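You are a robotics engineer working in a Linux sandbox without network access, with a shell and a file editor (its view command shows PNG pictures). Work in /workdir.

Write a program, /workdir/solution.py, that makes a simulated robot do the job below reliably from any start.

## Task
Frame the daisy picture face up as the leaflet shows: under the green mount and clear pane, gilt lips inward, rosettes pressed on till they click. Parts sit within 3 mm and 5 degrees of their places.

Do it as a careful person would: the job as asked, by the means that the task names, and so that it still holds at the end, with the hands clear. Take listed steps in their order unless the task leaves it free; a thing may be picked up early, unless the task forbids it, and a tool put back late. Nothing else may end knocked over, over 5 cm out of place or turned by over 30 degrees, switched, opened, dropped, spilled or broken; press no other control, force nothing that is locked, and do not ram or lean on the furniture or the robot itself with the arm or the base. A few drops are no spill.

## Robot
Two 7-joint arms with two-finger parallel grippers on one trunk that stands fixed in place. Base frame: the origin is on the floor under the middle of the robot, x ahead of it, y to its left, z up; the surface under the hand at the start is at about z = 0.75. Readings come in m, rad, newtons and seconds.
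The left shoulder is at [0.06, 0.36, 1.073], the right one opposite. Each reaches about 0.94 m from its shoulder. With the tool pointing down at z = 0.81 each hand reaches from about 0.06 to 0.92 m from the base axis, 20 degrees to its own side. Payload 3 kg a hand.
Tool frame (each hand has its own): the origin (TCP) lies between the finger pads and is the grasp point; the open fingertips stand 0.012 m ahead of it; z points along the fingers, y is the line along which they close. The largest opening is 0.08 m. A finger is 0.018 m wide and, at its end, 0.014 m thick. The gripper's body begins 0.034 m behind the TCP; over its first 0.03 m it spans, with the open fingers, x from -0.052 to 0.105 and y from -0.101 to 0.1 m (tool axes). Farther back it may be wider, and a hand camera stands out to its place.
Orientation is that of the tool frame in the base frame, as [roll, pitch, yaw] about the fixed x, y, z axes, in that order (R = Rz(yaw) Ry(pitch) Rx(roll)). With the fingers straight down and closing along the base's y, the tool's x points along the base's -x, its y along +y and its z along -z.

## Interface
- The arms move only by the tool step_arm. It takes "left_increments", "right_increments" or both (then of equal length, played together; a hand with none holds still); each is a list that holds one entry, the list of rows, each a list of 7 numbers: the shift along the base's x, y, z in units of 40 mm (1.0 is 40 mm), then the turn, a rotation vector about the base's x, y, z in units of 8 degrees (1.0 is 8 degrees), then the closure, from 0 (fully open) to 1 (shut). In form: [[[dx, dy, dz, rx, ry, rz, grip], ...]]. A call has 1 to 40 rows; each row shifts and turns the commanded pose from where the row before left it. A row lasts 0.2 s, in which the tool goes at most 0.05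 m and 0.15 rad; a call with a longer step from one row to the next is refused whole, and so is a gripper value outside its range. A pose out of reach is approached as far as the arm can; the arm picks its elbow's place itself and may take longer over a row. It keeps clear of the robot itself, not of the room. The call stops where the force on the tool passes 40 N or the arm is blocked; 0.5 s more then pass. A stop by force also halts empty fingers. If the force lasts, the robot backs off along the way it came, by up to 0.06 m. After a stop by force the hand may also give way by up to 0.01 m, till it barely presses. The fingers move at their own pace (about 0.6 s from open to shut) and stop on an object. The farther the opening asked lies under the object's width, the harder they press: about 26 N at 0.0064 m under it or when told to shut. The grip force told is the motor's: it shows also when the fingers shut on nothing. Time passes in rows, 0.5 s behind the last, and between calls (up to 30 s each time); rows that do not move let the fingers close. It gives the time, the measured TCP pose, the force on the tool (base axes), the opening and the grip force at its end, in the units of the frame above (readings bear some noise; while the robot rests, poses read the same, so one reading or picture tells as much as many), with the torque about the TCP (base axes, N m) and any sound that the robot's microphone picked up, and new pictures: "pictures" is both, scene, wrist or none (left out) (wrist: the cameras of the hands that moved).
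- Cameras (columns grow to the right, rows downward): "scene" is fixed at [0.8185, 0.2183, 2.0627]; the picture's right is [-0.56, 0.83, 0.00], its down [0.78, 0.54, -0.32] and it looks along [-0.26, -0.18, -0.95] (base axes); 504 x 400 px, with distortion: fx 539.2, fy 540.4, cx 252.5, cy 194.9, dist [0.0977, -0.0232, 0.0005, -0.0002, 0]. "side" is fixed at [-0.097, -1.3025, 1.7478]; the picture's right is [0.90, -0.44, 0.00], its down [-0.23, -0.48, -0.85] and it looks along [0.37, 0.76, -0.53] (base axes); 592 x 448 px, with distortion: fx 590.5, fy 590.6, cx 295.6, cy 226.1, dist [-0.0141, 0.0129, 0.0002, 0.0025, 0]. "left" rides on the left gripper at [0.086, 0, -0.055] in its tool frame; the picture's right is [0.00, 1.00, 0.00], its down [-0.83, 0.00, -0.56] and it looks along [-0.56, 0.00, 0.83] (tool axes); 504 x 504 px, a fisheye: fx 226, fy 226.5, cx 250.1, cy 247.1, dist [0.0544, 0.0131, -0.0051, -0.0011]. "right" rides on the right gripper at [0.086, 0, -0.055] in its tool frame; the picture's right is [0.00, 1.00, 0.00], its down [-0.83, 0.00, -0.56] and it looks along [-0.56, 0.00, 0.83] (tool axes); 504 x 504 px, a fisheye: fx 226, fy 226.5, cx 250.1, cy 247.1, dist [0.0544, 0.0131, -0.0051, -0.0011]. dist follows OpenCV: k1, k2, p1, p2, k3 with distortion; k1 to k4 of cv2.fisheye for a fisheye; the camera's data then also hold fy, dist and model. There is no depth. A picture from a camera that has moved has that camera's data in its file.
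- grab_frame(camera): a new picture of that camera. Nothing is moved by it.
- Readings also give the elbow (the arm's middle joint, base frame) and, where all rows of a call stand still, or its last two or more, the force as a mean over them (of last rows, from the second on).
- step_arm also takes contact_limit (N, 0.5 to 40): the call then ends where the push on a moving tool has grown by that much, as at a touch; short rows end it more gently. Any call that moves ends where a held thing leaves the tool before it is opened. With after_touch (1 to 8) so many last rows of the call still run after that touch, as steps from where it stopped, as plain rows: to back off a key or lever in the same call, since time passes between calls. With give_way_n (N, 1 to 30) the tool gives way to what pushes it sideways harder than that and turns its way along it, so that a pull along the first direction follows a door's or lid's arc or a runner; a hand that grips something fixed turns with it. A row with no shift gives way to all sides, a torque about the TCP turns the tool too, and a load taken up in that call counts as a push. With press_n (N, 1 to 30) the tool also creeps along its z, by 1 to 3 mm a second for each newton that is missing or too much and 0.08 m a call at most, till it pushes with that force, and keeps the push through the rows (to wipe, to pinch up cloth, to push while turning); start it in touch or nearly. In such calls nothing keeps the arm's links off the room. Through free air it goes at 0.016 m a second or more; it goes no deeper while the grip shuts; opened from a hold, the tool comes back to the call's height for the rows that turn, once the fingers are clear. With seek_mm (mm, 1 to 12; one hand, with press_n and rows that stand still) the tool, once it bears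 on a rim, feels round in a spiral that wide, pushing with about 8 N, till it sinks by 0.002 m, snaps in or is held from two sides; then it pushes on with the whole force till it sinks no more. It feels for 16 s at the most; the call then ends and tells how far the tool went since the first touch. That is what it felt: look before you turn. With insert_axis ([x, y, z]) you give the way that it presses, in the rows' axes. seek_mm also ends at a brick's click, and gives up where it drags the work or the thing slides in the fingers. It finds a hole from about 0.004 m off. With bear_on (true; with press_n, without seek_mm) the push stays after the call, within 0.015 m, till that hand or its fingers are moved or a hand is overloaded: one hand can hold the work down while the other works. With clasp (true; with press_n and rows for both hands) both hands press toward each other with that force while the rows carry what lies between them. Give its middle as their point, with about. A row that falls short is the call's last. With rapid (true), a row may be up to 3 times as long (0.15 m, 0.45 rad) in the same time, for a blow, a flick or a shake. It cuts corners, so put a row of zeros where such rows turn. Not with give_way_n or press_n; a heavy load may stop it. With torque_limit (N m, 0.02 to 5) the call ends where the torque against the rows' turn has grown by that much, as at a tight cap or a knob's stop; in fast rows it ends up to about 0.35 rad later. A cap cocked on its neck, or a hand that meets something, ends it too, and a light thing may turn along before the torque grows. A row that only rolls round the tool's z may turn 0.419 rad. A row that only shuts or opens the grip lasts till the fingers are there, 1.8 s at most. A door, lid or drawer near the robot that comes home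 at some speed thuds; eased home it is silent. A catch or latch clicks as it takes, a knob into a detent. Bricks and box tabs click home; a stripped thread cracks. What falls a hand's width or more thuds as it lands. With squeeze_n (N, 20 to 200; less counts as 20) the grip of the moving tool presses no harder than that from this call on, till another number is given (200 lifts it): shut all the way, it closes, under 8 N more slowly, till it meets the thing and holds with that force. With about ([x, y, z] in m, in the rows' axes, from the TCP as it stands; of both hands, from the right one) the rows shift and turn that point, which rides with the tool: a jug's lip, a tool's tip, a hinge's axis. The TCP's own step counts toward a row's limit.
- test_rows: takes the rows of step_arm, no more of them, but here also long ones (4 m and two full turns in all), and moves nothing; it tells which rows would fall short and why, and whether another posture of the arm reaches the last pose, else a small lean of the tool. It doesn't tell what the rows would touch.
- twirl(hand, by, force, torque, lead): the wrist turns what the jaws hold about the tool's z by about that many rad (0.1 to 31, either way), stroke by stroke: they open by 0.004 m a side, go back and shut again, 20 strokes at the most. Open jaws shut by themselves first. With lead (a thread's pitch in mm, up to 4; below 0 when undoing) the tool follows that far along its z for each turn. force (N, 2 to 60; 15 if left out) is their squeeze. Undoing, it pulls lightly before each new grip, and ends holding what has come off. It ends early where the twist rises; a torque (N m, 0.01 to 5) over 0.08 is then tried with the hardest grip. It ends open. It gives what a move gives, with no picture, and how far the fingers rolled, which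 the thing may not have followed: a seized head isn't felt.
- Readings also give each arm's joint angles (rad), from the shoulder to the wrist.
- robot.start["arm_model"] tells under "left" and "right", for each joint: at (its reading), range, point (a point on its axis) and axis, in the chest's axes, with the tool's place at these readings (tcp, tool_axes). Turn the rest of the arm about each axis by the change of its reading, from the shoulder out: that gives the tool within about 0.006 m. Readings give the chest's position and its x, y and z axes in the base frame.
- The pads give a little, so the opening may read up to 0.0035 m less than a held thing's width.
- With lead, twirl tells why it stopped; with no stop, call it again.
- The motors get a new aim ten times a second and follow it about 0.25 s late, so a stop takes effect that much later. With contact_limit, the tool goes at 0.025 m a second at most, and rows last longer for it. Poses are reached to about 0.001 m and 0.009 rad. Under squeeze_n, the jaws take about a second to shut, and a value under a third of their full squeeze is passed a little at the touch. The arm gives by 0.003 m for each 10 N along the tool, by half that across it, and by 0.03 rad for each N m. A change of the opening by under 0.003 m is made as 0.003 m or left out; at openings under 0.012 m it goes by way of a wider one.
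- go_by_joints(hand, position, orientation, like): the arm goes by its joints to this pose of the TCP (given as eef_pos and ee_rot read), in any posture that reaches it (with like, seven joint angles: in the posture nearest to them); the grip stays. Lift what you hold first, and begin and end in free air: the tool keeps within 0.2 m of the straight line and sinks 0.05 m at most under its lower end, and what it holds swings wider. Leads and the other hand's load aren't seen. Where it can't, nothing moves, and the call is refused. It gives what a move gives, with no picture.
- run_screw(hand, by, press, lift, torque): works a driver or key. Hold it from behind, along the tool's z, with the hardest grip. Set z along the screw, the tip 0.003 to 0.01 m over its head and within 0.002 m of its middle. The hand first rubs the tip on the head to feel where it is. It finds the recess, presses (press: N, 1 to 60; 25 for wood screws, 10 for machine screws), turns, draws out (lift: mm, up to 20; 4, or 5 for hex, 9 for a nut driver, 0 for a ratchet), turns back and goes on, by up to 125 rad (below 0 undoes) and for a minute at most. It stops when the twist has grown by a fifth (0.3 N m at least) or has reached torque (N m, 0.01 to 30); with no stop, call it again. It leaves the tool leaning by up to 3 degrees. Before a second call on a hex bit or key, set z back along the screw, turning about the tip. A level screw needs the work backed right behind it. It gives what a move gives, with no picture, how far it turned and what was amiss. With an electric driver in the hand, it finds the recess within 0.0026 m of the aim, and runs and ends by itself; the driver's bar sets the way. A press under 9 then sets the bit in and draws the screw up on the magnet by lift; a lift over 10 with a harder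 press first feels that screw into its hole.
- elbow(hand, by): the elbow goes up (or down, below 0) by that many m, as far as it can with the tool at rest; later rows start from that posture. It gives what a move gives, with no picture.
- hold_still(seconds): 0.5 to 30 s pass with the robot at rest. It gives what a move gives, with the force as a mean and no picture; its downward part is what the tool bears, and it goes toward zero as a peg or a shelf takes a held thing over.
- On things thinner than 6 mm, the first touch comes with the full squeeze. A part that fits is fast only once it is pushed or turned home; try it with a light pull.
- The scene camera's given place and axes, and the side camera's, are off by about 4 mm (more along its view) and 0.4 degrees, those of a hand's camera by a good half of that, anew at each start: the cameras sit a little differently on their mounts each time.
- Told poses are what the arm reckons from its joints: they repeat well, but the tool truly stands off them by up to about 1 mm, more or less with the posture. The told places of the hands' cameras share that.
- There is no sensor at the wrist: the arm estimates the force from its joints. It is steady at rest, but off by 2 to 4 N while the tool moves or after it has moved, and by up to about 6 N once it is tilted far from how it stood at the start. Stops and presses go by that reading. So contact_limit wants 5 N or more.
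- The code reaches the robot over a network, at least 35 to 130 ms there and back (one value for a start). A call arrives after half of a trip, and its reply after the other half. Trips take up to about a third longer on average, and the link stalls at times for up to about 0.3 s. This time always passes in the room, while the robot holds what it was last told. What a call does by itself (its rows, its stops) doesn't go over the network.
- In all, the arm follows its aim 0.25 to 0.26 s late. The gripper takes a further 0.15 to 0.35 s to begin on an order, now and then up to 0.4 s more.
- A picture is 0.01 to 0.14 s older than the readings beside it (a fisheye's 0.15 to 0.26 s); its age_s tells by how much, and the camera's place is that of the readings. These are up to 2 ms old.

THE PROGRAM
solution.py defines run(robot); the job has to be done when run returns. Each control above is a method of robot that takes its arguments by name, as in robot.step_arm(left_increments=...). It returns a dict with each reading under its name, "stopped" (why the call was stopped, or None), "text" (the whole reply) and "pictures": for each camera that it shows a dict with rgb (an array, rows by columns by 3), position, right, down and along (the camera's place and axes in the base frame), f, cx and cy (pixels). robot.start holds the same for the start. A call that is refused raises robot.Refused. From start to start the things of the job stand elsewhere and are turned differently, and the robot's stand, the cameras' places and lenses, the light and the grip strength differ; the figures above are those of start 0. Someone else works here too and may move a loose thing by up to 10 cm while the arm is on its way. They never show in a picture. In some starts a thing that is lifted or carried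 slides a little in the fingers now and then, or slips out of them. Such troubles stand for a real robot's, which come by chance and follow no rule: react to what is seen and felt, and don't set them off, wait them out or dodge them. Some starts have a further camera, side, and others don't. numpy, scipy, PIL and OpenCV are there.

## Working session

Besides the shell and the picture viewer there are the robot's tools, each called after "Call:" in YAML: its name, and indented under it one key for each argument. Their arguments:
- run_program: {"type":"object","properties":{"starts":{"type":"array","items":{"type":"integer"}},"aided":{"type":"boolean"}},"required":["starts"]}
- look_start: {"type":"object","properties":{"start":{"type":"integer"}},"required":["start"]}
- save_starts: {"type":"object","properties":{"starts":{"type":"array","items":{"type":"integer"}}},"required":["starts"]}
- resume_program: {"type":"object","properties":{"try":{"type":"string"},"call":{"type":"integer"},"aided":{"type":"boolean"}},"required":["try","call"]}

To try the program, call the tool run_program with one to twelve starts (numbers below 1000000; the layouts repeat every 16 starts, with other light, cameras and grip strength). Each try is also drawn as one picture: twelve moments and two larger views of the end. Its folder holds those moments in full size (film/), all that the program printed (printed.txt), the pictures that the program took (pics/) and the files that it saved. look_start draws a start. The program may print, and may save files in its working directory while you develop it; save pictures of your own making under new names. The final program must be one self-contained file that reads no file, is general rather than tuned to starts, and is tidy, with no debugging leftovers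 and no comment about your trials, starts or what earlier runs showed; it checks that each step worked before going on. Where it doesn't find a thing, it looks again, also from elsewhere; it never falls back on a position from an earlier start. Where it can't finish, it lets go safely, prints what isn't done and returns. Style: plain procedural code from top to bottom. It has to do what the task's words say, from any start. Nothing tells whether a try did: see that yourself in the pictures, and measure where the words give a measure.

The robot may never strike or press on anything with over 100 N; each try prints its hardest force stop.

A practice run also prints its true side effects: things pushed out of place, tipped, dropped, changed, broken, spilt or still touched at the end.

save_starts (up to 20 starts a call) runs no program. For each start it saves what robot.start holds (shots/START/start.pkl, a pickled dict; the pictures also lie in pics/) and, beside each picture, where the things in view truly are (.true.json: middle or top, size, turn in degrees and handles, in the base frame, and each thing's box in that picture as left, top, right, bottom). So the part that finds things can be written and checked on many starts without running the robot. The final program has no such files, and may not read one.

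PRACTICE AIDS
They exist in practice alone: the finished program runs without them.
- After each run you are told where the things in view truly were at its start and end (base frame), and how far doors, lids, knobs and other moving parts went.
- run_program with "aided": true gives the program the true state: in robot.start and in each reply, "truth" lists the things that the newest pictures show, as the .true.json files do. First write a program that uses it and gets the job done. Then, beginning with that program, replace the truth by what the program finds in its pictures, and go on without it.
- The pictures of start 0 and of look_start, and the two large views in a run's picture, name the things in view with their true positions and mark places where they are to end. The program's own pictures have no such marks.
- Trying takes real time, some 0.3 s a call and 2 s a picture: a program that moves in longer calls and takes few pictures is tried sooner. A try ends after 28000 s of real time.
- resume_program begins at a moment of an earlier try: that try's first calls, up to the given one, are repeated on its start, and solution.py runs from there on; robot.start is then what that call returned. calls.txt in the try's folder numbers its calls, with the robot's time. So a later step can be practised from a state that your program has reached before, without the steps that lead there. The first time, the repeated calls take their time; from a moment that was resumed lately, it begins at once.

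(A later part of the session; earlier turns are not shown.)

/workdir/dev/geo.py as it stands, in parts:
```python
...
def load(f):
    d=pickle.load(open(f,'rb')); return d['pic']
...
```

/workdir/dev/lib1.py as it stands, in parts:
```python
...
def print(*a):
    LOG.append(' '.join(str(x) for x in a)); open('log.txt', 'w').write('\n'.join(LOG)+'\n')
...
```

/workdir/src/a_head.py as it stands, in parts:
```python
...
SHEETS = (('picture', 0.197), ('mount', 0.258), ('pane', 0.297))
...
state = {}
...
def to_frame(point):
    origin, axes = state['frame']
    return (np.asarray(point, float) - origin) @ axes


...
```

Call:
run_program:
  starts: [14,15,16,17,19,20,21,23,24,27,28]
  aided: true

```text
start 14: the program ran to its end; ended at 164 s after 91 calls; force stops 0; side effects: none; picture: runs/015_start14/film.png
truly, at the start (base frame, m): frame back middle [0.475, -0.03, 0.775], turned -90.0 degrees; finished daisy picture middle [0.465, 0.169, 0.851], turned 90.0 degrees; window mount middle [0.465, 0.224, 0.851], turned -90.0 degrees; acrylic pane middle [0.465, 0.269, 0.851], turned 90.0 degrees; long frame rail middle [0.573, -0.34, 0.769], turned 77.0 degrees; long frame rail middle [0.467, -0.22, 0.769], turned 84.0 degrees; short frame rail middle [0.42, -0.265, 0.769], turned -90.0 degrees; short frame rail middle [0.348, -0.279, 0.769], turned -123.0 degrees; corner rosette middle [0.32, 0.176, 0.768], turned 114.0 degrees; corner rosette middle [0.341, 0.002, 0.768], turned -90.0 degrees; corner rosette middle [0.296, -0.038, 0.763], turned 109.0 degrees; corner rosette middle [0.334, -0.1, 0.768], turned 6.0 degrees; leaflet middle [0.722, -0.03, 0.895], turned -90.0 degrees; framing drawing board middle [0.565, -0.03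, 0.773], turned -90.0 degrees
truly, at the end (base frame, m): frame back middle [0.475, -0.031, 0.775], turned -90.0 degrees; finished daisy picture middle [0.475, -0.031, 0.769], turned -90.0 degrees; window mount middle [0.465, 0.245, 0.872], turned -90.0 degrees; acrylic pane middle [0.465, 0.273, 0.851], turned -90.0 degrees; long frame rail middle [0.573, -0.34, 0.769], turned 77.0 degrees; long frame rail middle [0.467, -0.22, 0.769], turned 84.0 degrees; short frame rail middle [0.42, -0.265, 0.769], turned -90.0 degrees; short frame rail middle [0.348, -0.279, 0.769], turned -123.0 degrees; corner rosette middle [0.32, 0.176, 0.768], turned 114.0 degrees; corner rosette middle [0.341, 0.002, 0.768], turned -90.0 degrees; corner rosette middle [0.296, -0.038, 0.763], turned 108.0 degrees; corner rosette middle [0.334, -0.1, 0.768], turned 6.0 degrees; daisy card set middle [0.59, -0.707, 0.759], turned -93.0 degrees; framing drawing board middle [0.565, -0.03, 0.773], turned -90.0 degrees; leaflet middle [0.722, -0.03, 0.895], turned -90.0 degrees; red paint tin middle [0.69, -0.707, 0.76], turned -87.0 degrees

start 15: the program ran to its end; ended at 170 s after 92 calls; force stops 0; side effects: none; picture: runs/015_start15/film.png
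truly, at the start (base frame, m): frame back middle [0.675, -0.03, 0.775], turned -90.0 degrees; finished daisy picture middle [0.665, 0.169, 0.851], turned 90.0 degrees; window mount middle [0.665, 0.224, 0.851], turned -90.0 degrees; acrylic pane middle [0.665, 0.269, 0.851], turned 90.0 degrees; long frame rail middle [0.73, -0.265, 0.769], turned -90.0 degrees; long frame rail middle [0.675, -0.265, 0.769], turned -90.0 degrees; short frame rail middle [0.571, -0.207, 0.769], turned -19.0 degrees; short frame rail middle [0.559, -0.327, 0.769], turned 91.0 degrees; corner rosette middle [0.518, 0.056, 0.768], turned 85.0 degrees; corner rosette middle [0.498, 0.008, 0.764], turned -157.0 degrees; corner rosette middle [0.51, -0.087, 0.768], turned 148.0 degrees; corner rosette middle [0.626, -0.276, 0.768], turned 12.0 degrees
truly, at the end (base frame, m): frame back middle [0.676, -0.03, 0.775], turned -90.0 degrees; finished daisy picture middle [0.676, -0.031, 0.769], turned -90.0 degrees; window mount middle [0.687, 0.164, 0.788], turned -92.0 degrees; acrylic pane middle [0.665, 0.269, 0.851], turned 90.0 degrees; long frame rail middle [0.73, -0.265, 0.769], turned -90.0 degrees; long frame rail middle [0.675, -0.265, 0.769], turned -90.0 degrees; short frame rail middle [0.571, -0.207, 0.769], turned -19.0 degrees; short frame rail middle [0.559, -0.327, 0.769], turned 91.0 degrees; corner rosette middle [0.518, 0.056, 0.768], turned 85.0 degrees; corner rosette middle [0.497, 0.008, 0.764], turned -157.0 degrees; corner rosette middle [0.51, -0.087, 0.768], turned 148.0 degrees; corner rosette middle [0.626, -0.276, 0.768], turned 12.0 degrees; framing drawing board middle [0.765, -0.03, 0.773], turned -90.0 degrees; leaflet middle [0.922, -0.03, 0.895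], turned -90.0 degrees

start 16: the program ran to its end; ended at 179 s after 91 calls; force stops 0; side effects: none; picture: runs/015_start16/film.png
truly, at the start (base frame, m): frame back middle [0.625, -0.03, 0.775], turned -90.0 degrees; finished daisy picture middle [0.615, 0.169, 0.851], turned 90.0 degrees; window mount middle [0.615, 0.224, 0.851], turned -90.0 degrees; acrylic pane middle [0.615, 0.269, 0.851], turned 90.0 degrees; long frame rail middle [0.68, -0.265, 0.769], turned -90.0 degrees; long frame rail middle [0.518, -0.358, 0.769], turned 176.0 degrees; short frame rail middle [0.563, -0.221, 0.769], turned -100.0 degrees; short frame rail middle [0.515, -0.265, 0.769], turned -90.0 degrees; corner rosette middle [0.446, 0.095, 0.763], turned -108.0 degrees; corner rosette middle [0.447, -0.065, 0.764], turned 141.0 degrees; corner rosette middle [0.634, -0.236, 0.768], turned 4.0 degrees; corner rosette middle [0.467, -0.182, 0.768], turned 103.0 degrees; framing drawing board middle [0.715, -0.03, 0.773], turned -90.0 degrees; leaflet middle [0.872, -0.03, 0.895], turned -90.0 degrees
truly, at the end (base frame, m): frame back middle [0.625, -0.031, 0.775], turned -90.0 degrees; finished daisy picture middle [0.626, -0.031, 0.769], turned -90.0 degrees; window mount middle [0.613, 0.222, 0.858], turned -90.0 degrees; acrylic pane middle [0.615, 0.273, 0.851], turned -90.0 degrees; long frame rail middle [0.68, -0.265, 0.769], turned -90.0 degrees; long frame rail middle [0.518, -0.358, 0.769], turned 176.0 degrees; short frame rail middle [0.563, -0.221, 0.769], turned -100.0 degrees; short frame rail middle [0.515, -0.265, 0.769], turned -90.0 degrees; corner rosette middle [0.446, 0.095, 0.763], turned -108.0 degrees; corner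 rosette middle [0.447, -0.065, 0.764], turned 141.0 degrees; corner rosette middle [0.634, -0.236, 0.768], turned 4.0 degrees; corner rosette middle [0.467, -0.182, 0.768], turned 103.0 degrees; framing drawing board middle [0.715, -0.03, 0.773], turned -90.0 degrees; leaflet middle [0.872, -0.03, 0.895], turned -90.0 degrees

start 17: the program ran to its end; ended at 234 s after 129 calls; force stops 0; side effects: none; picture: runs/015_start17/film.png
truly, at the start (base frame, m): frame back middle [0.525, 0.02, 0.775], turned -90.0 degrees; finished daisy picture middle [0.515, 0.219, 0.851], turned 90.0 degrees; window mount middle [0.515, 0.274, 0.851], turned -90.0 degrees; acrylic pane middle [0.515, 0.319, 0.851], turned 90.0 degrees; long frame rail middle [0.649, -0.228, 0.769], turned 171.0 degrees; long frame rail middle [0.545, -0.119, 0.769], turned 4.0 degrees; short frame rail middle [0.47, -0.215, 0.769], turned -90.0 degrees; short frame rail middle [0.381, -0.194, 0.769], turned 125.0 degrees; corner rosette middle [0.365, 0.166, 0.768], turned 109.0 degrees; corner rosette middle [0.349, 0.069, 0.765], turned -86.0 degrees; corner rosette middle [0.367, -0.007, 0.768], turned -172.0 degrees; corner rosette middle [0.375, -0.075, 0.768], turned -132.0 degrees; leaflet middle [0.772, 0.02, 0.895], turned -90.0 degrees; framing drawing board middle [0.615, 0.02, 0.773], turned -90.0 degrees
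truly, at the end (base frame, m): frame back middle [0.526, 0.019, 0.775], turned -90.0 degrees; finished daisy picture middle [0.525, 0.019, 0.769], turned -90.0 degrees; window mount middle [0.525, 0.019, 0.771], turned -90.0 degrees; acrylic pane middle [0.519, 0.21, 0.796], turned -90.0 degrees; long frame rail middle [0.649, -0.228, 0.769], turned 171.0 degrees; long frame rail middle [0.545, -0.119, 0.769], turned 4.0 degrees; short frame rail middle [0.47, -0.215, 0.769], turned -90.0 degrees; short frame rail middle [0.381, -0.194, 0.769], turned 125.0 degrees; corner rosette middle [0.365, 0.166, 0.768], turned 109.0 degrees; corner rosette middle [0.349, 0.069, 0.765], turned -86.0 degrees; corner rosette middle [0.367, -0.007, 0.768], turned -172.0 degrees; corner rosette middle [0.375, -0.075, 0.768], turned -132.0 degrees; daisy card set middle [0.64, -0.657, 0.759], turned -93.0 degrees; framing drawing board middle [0.615, 0.02, 0.773], turned -90.0 degrees; leaflet middle [0.772, 0.02, 0.895], turned -90.0 degrees; teal gift box left front ear middle [0.659, -0.759, 0.751], turned to 0.0 degrees (shut 90.0, open 0.0)
truly, parts that move: teal gift box left front ear turns from 90 (shut) to 0 (open) degrees: 0 at the start, 0 to 0 on the way, 0 at the end

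start 19: the program ran to its end; ended at 234 s after 127 calls; force stops 0; side effects: none; picture: runs/015_start19/film.png
truly, at the start (base frame, m): frame back middle [0.525, 0.07, 0.775], turned -90.0 degrees; finished daisy picture middle [0.515, 0.269, 0.851], turned 90.0 degrees; window mount middle [0.515, 0.324, 0.851], turned -90.0 degrees; acrylic pane middle [0.515, 0.369, 0.851], turned 90.0 degrees; long frame rail middle [0.628, -0.239, 0.769], turned 20.0 degrees; long frame rail middle [0.525, -0.165, 0.769], turned -90.0 degrees; short frame rail middle [0.457, -0.152, 0.769], turned -124.0 degrees; short frame rail middle [0.361, -0.208, 0.769], turned 107.0 degrees; corner rosette middle [0.396, 0.233, 0.768], turned 26.0 degrees; corner rosette middle [0.384, -0.022, 0.768], turned -180.0 degrees; corner rosette middle [0.464, -0.067, 0.768], turned 86.0 degrees; corner rosette middle [0.347, -0.114, 0.763], turned -151.0 degrees; leaflet middle [0.772, 0.07, 0.895], turned -90.0 degrees; framing drawing board middle [0.615, 0.07, 0.773], turned -90.0 degrees
truly, at the end (base frame, m): frame back middle [0.525, 0.069, 0.775], turned -90.0 degrees; finished daisy picture middle [0.525, 0.069, 0.769], turned -90.0 degrees; window mount middle [0.524, 0.069, 0.771], turned -90.0 degrees; acrylic pane middle [0.516, 0.454, 0.775], turned -90.0 degrees; long frame rail middle [0.628, -0.239, 0.769], turned 20.0 degrees; long frame rail middle [0.525, -0.165, 0.769], turned -90.0 degrees; short frame rail middle [0.457, -0.152, 0.769], turned -124.0 degrees; short frame rail middle [0.361, -0.208, 0.769], turned 107.0 degrees; corner rosette middle [0.396, 0.233, 0.768], turned 26.0 degrees; corner rosette middle [0.384, -0.022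, 0.768], turned -180.0 degrees; corner rosette middle [0.464, -0.067, 0.768], turned 86.0 degrees; corner rosette middle [0.347, -0.114, 0.763], turned -151.0 degrees; daisy card set middle [0.64, -0.607, 0.759], turned -93.0 degrees; framing drawing board middle [0.615, 0.07, 0.773], turned -90.0 degrees; leaflet middle [0.772, 0.07, 0.895], turned -90.0 degrees; teal gift box left front ear middle [0.659, -0.709, 0.751], turned to 0.0 degrees (shut 90.0, open 0.0)
truly, parts that move: teal gift box left front ear turns from 90 (shut) to 0 (open) degrees: 0 at the start, 0 to 0 on the way, 0 at the end

start 20: the program ran to its end; ended at 100 s after 57 calls; force stops 0; side effects: none; picture: runs/015_start20/film.png
truly, at the start (base frame, m): frame back middle [0.575, -0.08, 0.775], turned -90.0 degrees; finished daisy picture middle [0.565, 0.118, 0.851], turned 90.0 degrees; window mount middle [0.565, 0.174, 0.851], turned -90.0 degrees; acrylic pane middle [0.565, 0.218, 0.851], turned 90.0 degrees; long frame rail middle [0.645, -0.342, 0.769], turned 94.0 degrees; long frame rail middle [0.565, -0.342, 0.769], turned 88.0 degrees; short frame rail middle [0.514, -0.298, 0.769], turned -77.0 degrees; short frame rail middle [0.465, -0.315, 0.769], turned -90.0 degrees; corner rosette middle [0.461, 0.282, 0.756], turned -51.0 degrees; corner rosette middle [0.434, -0.06, 0.768], turned -176.0 degrees; corner rosette middle [0.417, -0.321, 0.768], turned 166.0 degrees; corner rosette middle [0.398, -0.123, 0.764], turned 105.0 degrees; framing drawing board middle [0.665, -0.08, 0.773], turned -90.0 degrees; leaflet middle [0.822, -0.08, 0.895], turned -90.0 degrees
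truly, at the end (base frame, m): frame back middle [0.575, -0.08, 0.775], turned -90.0 degrees; finished daisy picture middle [0.565, 0.148, 0.872], turned -90.0 degrees; window mount middle [0.565, 0.175, 0.851], turned -90.0 degrees; acrylic pane middle [0.565, 0.218, 0.851], turned 90.0 degrees; long frame rail middle [0.645, -0.342, 0.769], turned 94.0 degrees; long frame rail middle [0.565, -0.342, 0.769], turned 88.0 degrees; short frame rail middle [0.514, -0.298, 0.769], turned -77.0 degrees; short frame rail middle [0.465, -0.315, 0.769], turned -90.0 degrees; corner rosette middle [0.461, 0.282, 0.756], turned -51.0 degrees; corner rosette middle [0.434, -0.06, 0.768], turned -176.0 degrees; corner rosette middle [0.417, -0.321, 0.768], turned 166.0 degrees; corner rosette middle [0.398, -0.123, 0.764], turned 105.0 degrees; framing drawing board middle [0.665, -0.08, 0.773], turned -90.0 degrees; leaflet middle [0.822, -0.08, 0.895], turned -90.0 degrees

start 21: the program ran to its end; ended at 253 s after 130 calls; force stops 0; side effects: none; picture: runs/015_start21/film.png
truly, at the start (base frame, m): frame back middle [0.625, -0.08, 0.775], turned -90.0 degrees; finished daisy picture middle [0.615, 0.119, 0.851], turned 90.0 degrees; window mount middle [0.615, 0.174, 0.851], turned -90.0 degrees; acrylic pane middle [0.615, 0.219, 0.851], turned 90.0 degrees; long frame rail middle [0.693, -0.289, 0.769], turned -104.0 degrees; long frame rail middle [0.628, -0.387, 0.769], turned -83.0 degrees; short frame rail middle [0.568, -0.394, 0.769], turned 100.0 degrees; short frame rail middle [0.496, -0.359, 0.769], turned -116.0 degrees; corner rosette middle [0.649, 0.28, 0.756], turned 25.0 degrees; corner rosette middle [0.449,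 -0.2, 0.765], turned -2.0 degrees; corner rosette middle [0.512, -0.192, 0.768], turned 90.0 degrees; corner rosette middle [0.557, -0.25, 0.768], turned 162.0 degrees
truly, at the end (base frame, m): frame back middle [0.626, -0.08, 0.775], turned -90.0 degrees; finished daisy picture middle [0.626, -0.081, 0.769], turned -90.0 degrees; window mount middle [0.625, -0.081, 0.771], turned -90.0 degrees; acrylic pane middle [0.602, 0.268, 0.784], turned -78.0 degrees; long frame rail middle [0.693, -0.289, 0.769], turned -104.0 degrees; long frame rail middle [0.628, -0.387, 0.769], turned -83.0 degrees; short frame rail middle [0.568, -0.394, 0.769], turned 100.0 degrees; short frame rail middle [0.496, -0.359, 0.769], turned -116.0 degrees; corner rosette middle [0.649, 0.279, 0.756], turned 25.0 degrees; corner rosette middle [0.449, -0.2, 0.765], turned -2.0 degrees; corner rosette middle [0.512, -0.192, 0.768], turned 90.0 degrees; corner rosette middle [0.557, -0.25, 0.768], turned 162.0 degrees; framing drawing board middle [0.715, -0.08, 0.773], turned -90.0 degrees; leaflet middle [0.872, -0.08, 0.895], turned -90.0 degrees

start 23: the program ran to its end; ended at 102 s after 58 calls; force stops 0; side effects: none; picture: runs/015_start23/film.png
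truly, at the start (base frame, m): frame back middle [0.475, -0.03, 0.775], turned -90.0 degrees; finished daisy picture middle [0.465, 0.169, 0.851], turned 90.0 degrees; window mount middle [0.465, 0.224, 0.851], turned -90.0 degrees; acrylic pane middle [0.465, 0.269, 0.851], turned 90.0 degrees; long frame rail middle [0.585, -0.311, 0.769], turned 95.0 degrees; long frame rail middle [0.475, -0.265, 0.769], turned -90.0 degrees; short frame rail middle [0.42, -0.265, 0.769], turned -90.0 degrees; short frame rail middle [0.326, -0.27, 0.769], turned 123.0 degrees; corner rosette middle [0.508, 0.116, 0.768], turned 94.0 degrees; corner rosette middle [0.298, 0.03, 0.764], turned -90.0 degrees; corner rosette middle [0.341, -0.061, 0.768], turned -90.0 degrees; corner rosette middle [0.368, -0.358, 0.768], turned -138.0 degrees; leaflet middle [0.722, -0.03, 0.895], turned -90.0 degrees; framing drawing board middle [0.565, -0.03, 0.773], turned -90.0 degrees
truly, at the end (base frame, m): frame back middle [0.475, -0.03, 0.775], turned -90.0 degrees; finished daisy picture middle [0.483, 0.157, 0.808], turned -99.0 degrees; window mount middle [0.465, 0.225, 0.852], turned -93.0 degrees; acrylic pane middle [0.465, 0.269, 0.851], turned 90.0 degrees; long frame rail middle [0.585, -0.311, 0.769], turned 95.0 degrees; long frame rail middle [0.475, -0.265, 0.769], turned -90.0 degrees; short frame rail middle [0.42, -0.265, 0.769], turned -90.0 degrees; short frame rail middle [0.326, -0.27, 0.769], turned 123.0 degrees; corner rosette middle [0.508, 0.12, 0.768], turned 95.0 degrees; corner rosette middle [0.298, 0.03, 0.764], turned -90.0 degrees; corner rosette middle [0.341, -0.061, 0.768], turned -90.0 degrees; corner rosette middle [0.368, -0.358, 0.768],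 turned -138.0 degrees; daisy card set middle [0.59, -0.707, 0.759], turned -93.0 degrees; framing drawing board middle [0.565, -0.03, 0.773], turned -90.0 degrees; leaflet middle [0.722, -0.03, 0.895], turned -90.0 degrees; red paint tin middle [0.69, -0.707, 0.76], turned -87.0 degrees

start 24: the program ran to its end; ended at 240 s after 129 calls; force stops 0; side effects: none; picture: runs/015_start24/film.png
truly, at the start (base frame, m): frame back middle [0.625, 0.02, 0.775], turned -90.0 degrees; finished daisy picture middle [0.615, 0.218, 0.851], turned 90.0 degrees; window mount middle [0.615, 0.274, 0.851], turned -90.0 degrees; acrylic pane middle [0.615, 0.318, 0.851], turned 90.0 degrees; long frame rail middle [0.703, -0.31, 0.769], turned 69.0 degrees; long frame rail middle [0.578, -0.116, 0.769], turned 171.0 degrees; short frame rail middle [0.57, -0.215, 0.769], turned -90.0 degrees; short frame rail middle [0.471, -0.284, 0.769], turned 106.0 degrees; corner rosette middle [0.517, 0.288, 0.768], turned -179.0 degrees; corner rosette middle [0.477, 0.078, 0.768], turned -147.0 degrees; corner rosette middle [0.459, -0.011, 0.768], turned -113.0 degrees; corner rosette middle [0.448, -0.075, 0.764], turned 2.0 degrees; framing drawing board middle [0.715, 0.02, 0.773], turned -90.0 degrees; leaflet middle [0.872, 0.02, 0.895], turned -90.0 degrees
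truly, at the end (base frame, m): frame back middle [0.626, 0.019, 0.775], turned -90.0 degrees; finished daisy picture middle [0.626, 0.019, 0.769], turned -90.0 degrees; window mount middle [0.626, 0.019, 0.771], turned -90.0 degrees; acrylic pane middle [0.621, 0.418, 0.758], turned -90.0 degrees; long frame rail middle [0.703, -0.31, 0.769], turned 69.0 degrees; long frame rail middle [0.578, -0.116, 0.769], turned 171.0 degrees; short frame rail middle [0.57, -0.215, 0.769], turned -90.0 degrees; short frame rail middle [0.471, -0.284, 0.769], turned 106.0 degrees; corner rosette middle [0.517, 0.288, 0.768], turned -179.0 degrees; corner rosette middle [0.477, 0.078, 0.768], turned -147.0 degrees; corner rosette middle [0.459, -0.011, 0.768], turned -113.0 degrees; corner rosette middle [0.447, -0.075, 0.764], turned 2.0 degrees; framing drawing board middle [0.715, 0.02, 0.773], turned -90.0 degrees; leaflet middle [0.872, 0.02, 0.895], turned -90.0 degrees

start 27: the program ran to its end; ended at 108 s after 58 calls; force stops 0; side effects: none; picture: runs/015_start27/film.png
truly, at the start (base frame, m): frame back middle [0.475, -0.08, 0.775], turned -90.0 degrees; finished daisy picture middle [0.465, 0.119, 0.851], turned 90.0 degrees; window mount middle [0.465, 0.174, 0.851], turned -90.0 degrees; acrylic pane middle [0.465, 0.219, 0.851], turned 90.0 degrees; long frame rail middle [0.589, -0.243, 0.769], turned 89.0 degrees; long frame rail middle [0.475, -0.315, 0.769], turned -90.0 degrees; short frame rail middle [0.42, -0.315, 0.769], turned -90.0 degrees; short frame rail middle [0.348, -0.328, 0.769], turned -123.0 degrees; corner rosette middle [0.528, 0.085, 0.768], turned 44.0 degrees; corner rosette middle [0.326, -0.224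, 0.768], turned 112.0 degrees; corner rosette middle [0.306, -0.082, 0.768], turned 173.0 degrees; corner rosette middle [0.347, -0.011, 0.768], turned -162.0 degrees; leaflet middle [0.722, -0.08, 0.895], turned -90.0 degrees; framing drawing board middle [0.565, -0.08, 0.773], turned -90.0 degrees
truly, at the end (base frame, m): frame back middle [0.475, -0.08, 0.775], turned -90.0 degrees; finished daisy picture middle [0.465, 0.054, 0.792], turned -97.0 degrees; window mount middle [0.465, 0.174, 0.851], turned -90.0 degrees; acrylic pane middle [0.465, 0.219, 0.851], turned 90.0 degrees; long frame rail middle [0.589, -0.243, 0.769], turned 89.0 degrees; long frame rail middle [0.475, -0.315, 0.769], turned -90.0 degrees; short frame rail middle [0.42, -0.315, 0.769], turned -90.0 degrees; short frame rail middle [0.348, -0.328, 0.769], turned -123.0 degrees; corner rosette middle [0.528, 0.085, 0.768], turned 44.0 degrees; corner rosette middle [0.326, -0.224, 0.768], turned 112.0 degrees; corner rosette middle [0.306, -0.082, 0.768], turned 173.0 degrees; corner rosette middle [0.347, -0.011, 0.768], turned -162.0 degrees; daisy card set middle [0.59, -0.757, 0.759], turned -93.0 degrees; framing drawing board middle [0.565, -0.08, 0.773], turned -90.0 degrees; leaflet middle [0.722, -0.08, 0.895], turned -90.0 degrees

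start 28: the program ran to its end; ended at 105 s after 55 calls; force stops 0; side effects: none; picture: runs/015_start28/film.png
truly, at the start (base frame, m): frame back middle [0.525, -0.08, 0.775], turned -90.0 degrees; finished daisy picture middle [0.515, 0.119, 0.851], turned 90.0 degrees; window mount middle [0.515, 0.174, 0.851], turned -90.0 degrees; acrylic pane middle [0.515, 0.219, 0.851], turned 90.0 degrees; long frame rail middle [0.645, -0.37, 0.769], turned 41.0 degrees; long frame rail middle [0.525, -0.315, 0.769], turned -90.0 degrees; short frame rail middle [0.456, -0.354, 0.769], turned 78.0 degrees; short frame rail middle [0.344, -0.314, 0.757], turned -90.0 degrees; corner rosette middle [0.391, 0.104, 0.768], turned -76.0 degrees; corner rosette middle [0.349, -0.037, 0.765], turned 59.0 degrees; corner rosette middle [0.359, -0.121, 0.768], turned -110.0 degrees; corner rosette middle [0.479, -0.22, 0.768], turned 52.0 degrees; leaflet middle [0.772, -0.08, 0.895], turned -90.0 degrees; framing drawing board middle [0.615, -0.08, 0.773], turned -90.0 degrees
truly, at the end (base frame, m): frame back middle [0.525, -0.08, 0.775], turned -90.0 degrees; finished daisy picture middle [0.515, 0.102, 0.806], turned -90.0 degrees; window mount middle [0.515, 0.176, 0.851], turned -90.0 degrees; acrylic pane middle [0.515, 0.219, 0.851], turned 90.0 degrees; long frame rail middle [0.645, -0.37, 0.769], turned 41.0 degrees; long frame rail middle [0.525, -0.315, 0.769], turned -90.0 degrees; short frame rail middle [0.456, -0.354, 0.769], turned 78.0 degrees; short frame rail middle [0.344, -0.314, 0.757], turned -90.0 degrees; corner rosette middle [0.391, 0.104, 0.768], turned -76.0 degrees; corner rosette middle [0.349, -0.037,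 0.765], turned 59.0 degrees; corner rosette middle [0.359, -0.121, 0.768], turned -110.0 degrees; corner rosette middle [0.479, -0.22, 0.768], turned 52.0 degrees; framing drawing board middle [0.615, -0.08, 0.773], turned -90.0 degrees; leaflet middle [0.772, -0.08, 0.895], turned -90.0 degrees; daisy card set middle [0.64, -0.757, 0.759], turned -93.0 degrees
```

```bash
cd /workdir; grep -h "sheet in hand" runs/015*/log.txt | cut -c1-120; cat > dev/t8.py <<'E'
exec(open('dev/vt.py').read())
ims=[]
for run in sorted(glob.glob('runs/015_start*')):
    L=open(run+'/log.txt').read().split('\n'); case=[l[7:] for l in L if 'CASE' in l or 'DROPPED' in l]
    fs=sorted(glob.glob(run+'/*_DROP.pkl')); d=pickle.load(open(fs[1],'rb')); state.update(d['state'])
    name=SHEETS[state['laid']][0]
    t=[t for f in fs for t in pickle.load(open(f,'rb'))['truth'] if name in t['name']][0]
    print(run[5:],case,np.round(to_frame(t['centre']),3),t['yaw'],t['tilt'],np.round(np.array(t['foot_top_z'])-0.768,3))
    ims.append(pickle.load(open(fs[1 if to_frame(t['centre'])[1]<0.3 else 2],'rb'))['pic']['rgb'][20:400,:,::-1])
ims.append(ims[0]*0)
cv2.imwrite('pics/m1.png',np.vstack([np.hstack(ims[i:i+3]) for i in range(0,12,3)]))
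E
python3 dev/t8.py
```

```text
  93.7   sheet in hand 0.99 [0.8, -0.3, 0.2] [-0.1  0.  -0.4] [-1.2, -0.1, 0.1]
  95.3   sheet in hand 1.00 [1.4, -0.9, 0.4] [-0.   0.  -0.5] [-0.1, -0.7, -1.3]
 100.5   sheet in hand 0.99 [0.3, -1.2, 0.4] [-0.1  0.   0.3] [0.5, -0.1, 0.8]
  92.4   sheet in hand 1.00 [0.9, -0.4, 0.1] [-0.1  0.  -0.1] [0.2, -0.6, -0.2]
 160.5   sheet in hand 0.99 [1.5, -0.8, 0.1] [-0.  -0.   0.1] [0.1, 0.1, -0.2]
  96.8   sheet in hand 0.99 [-0.2, 0.1, 0.2] [-0.  0. -0.] [-0.2, 0.3, 0.4]
 165.3   sheet in hand 0.98 [-0.4, -0.6, 0.1] [-0. -0.  0.] [0.3, 1.2, 0.5]
 102.9   sheet in hand 1.00 [0.4, -1.1, 0.2] [-0.   0.   0.2] [0.4, -0.0, 0.6]
 175.9   sheet in hand 0.96 [1.4, -1.3, 0.2] [-0.  -0.  -0.5] [-0.3, 0.6, 0.6]
  98.0   sheet in hand 0.99 [0.6, -0.2, 0.3] [-0.   0.   0.1] [0.1, -0.5, -0.2]
 168.1   sheet in hand 0.96 [0.6, -0.9, 0.1] [-0.  -0.   0.1] [-0.4, 0.2, -0.2]
015_start14 ['CASE [1.0, 6.0]', 'DROPPED at [-10.1, 248.5, 195.3] [ 0.  0. -4.]'] [-0.009  0.275  0.104] -90.0 65 [0.027 0.181]
015_start15 ['CASE [1.0, 15.0]', 'DROPPED at [-7.2, 168.6, 195.1] [  0.  -0. -22.]'] [0.013 0.195 0.019] -92.0 14 [-0.006  0.046]
015_start16 ['CASE [1.0, 9.0]', 'DROPPED at [-10.2, 248.8, 194.8] [  0.   0. -15.]'] [-0.011  0.253  0.089] -90.0 52 [0.024 0.157]
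015_start17 ['CASE [2.0, 18.0]', 'DROPPED at [-5.6, 165.1, 195.0] [ -0.   0. -22.]'] [-0.006  0.191  0.027] -90.0 0 [0.027 0.029]
015_start19 ['CASE [2.0, 8.0]', 'DROPPED at [-10.6, 299.9, 194.7] [ -0.   0. -11.]'] [-0.011  0.384  0.006] -90.0 17 [-0.018  0.032]
015_start20 ['CASE [0.0, 6.0]', 'DROPPED at [-10.5, 200.5, 194.8] [-0. -0. -4.]'] [-0.01   0.227  0.103] -90.0 64 [0.027 0.18 ]
015_start21 ['CASE [2.0, 12.0]', 'DROPPED at [-9.5, 279.9, 195.6] [  0.   0. -22.]'] [-0.023  0.349  0.015] -78.0 20 [-0.018  0.049]
015_start23 ['CASE [0.0, 12.0]', 'DROPPED at [-8.5, 180.4, 195.8] [  0.  -0. -22.]'] [0.008 0.187 0.039] -99.0 32 [-0.006  0.085]
015_start24 ['CASE [2.0, 6.0]', 'DROPPED at [-7.3, 300.0, 195.1] [ 0.  0. -3.]'] [-0.003  0.399 -0.011] -90.0 5 [-0.018 -0.002]
015_start27 ['CASE [0.0, 16.0]', 'DROPPED at [-4.4, 104.1, 194.6] [  0.  -0. -22.]'] [-0.01   0.133  0.023] -97.0 12 [0.    0.047]
015_start28 ['CASE [0.0, 8.0]', 'DROPPED at [-9.8, 199.7, 194.6] [ -0.  -0. -11.]'] [-0.01   0.181  0.038] -90.0 31 [-0.006  0.082]
```

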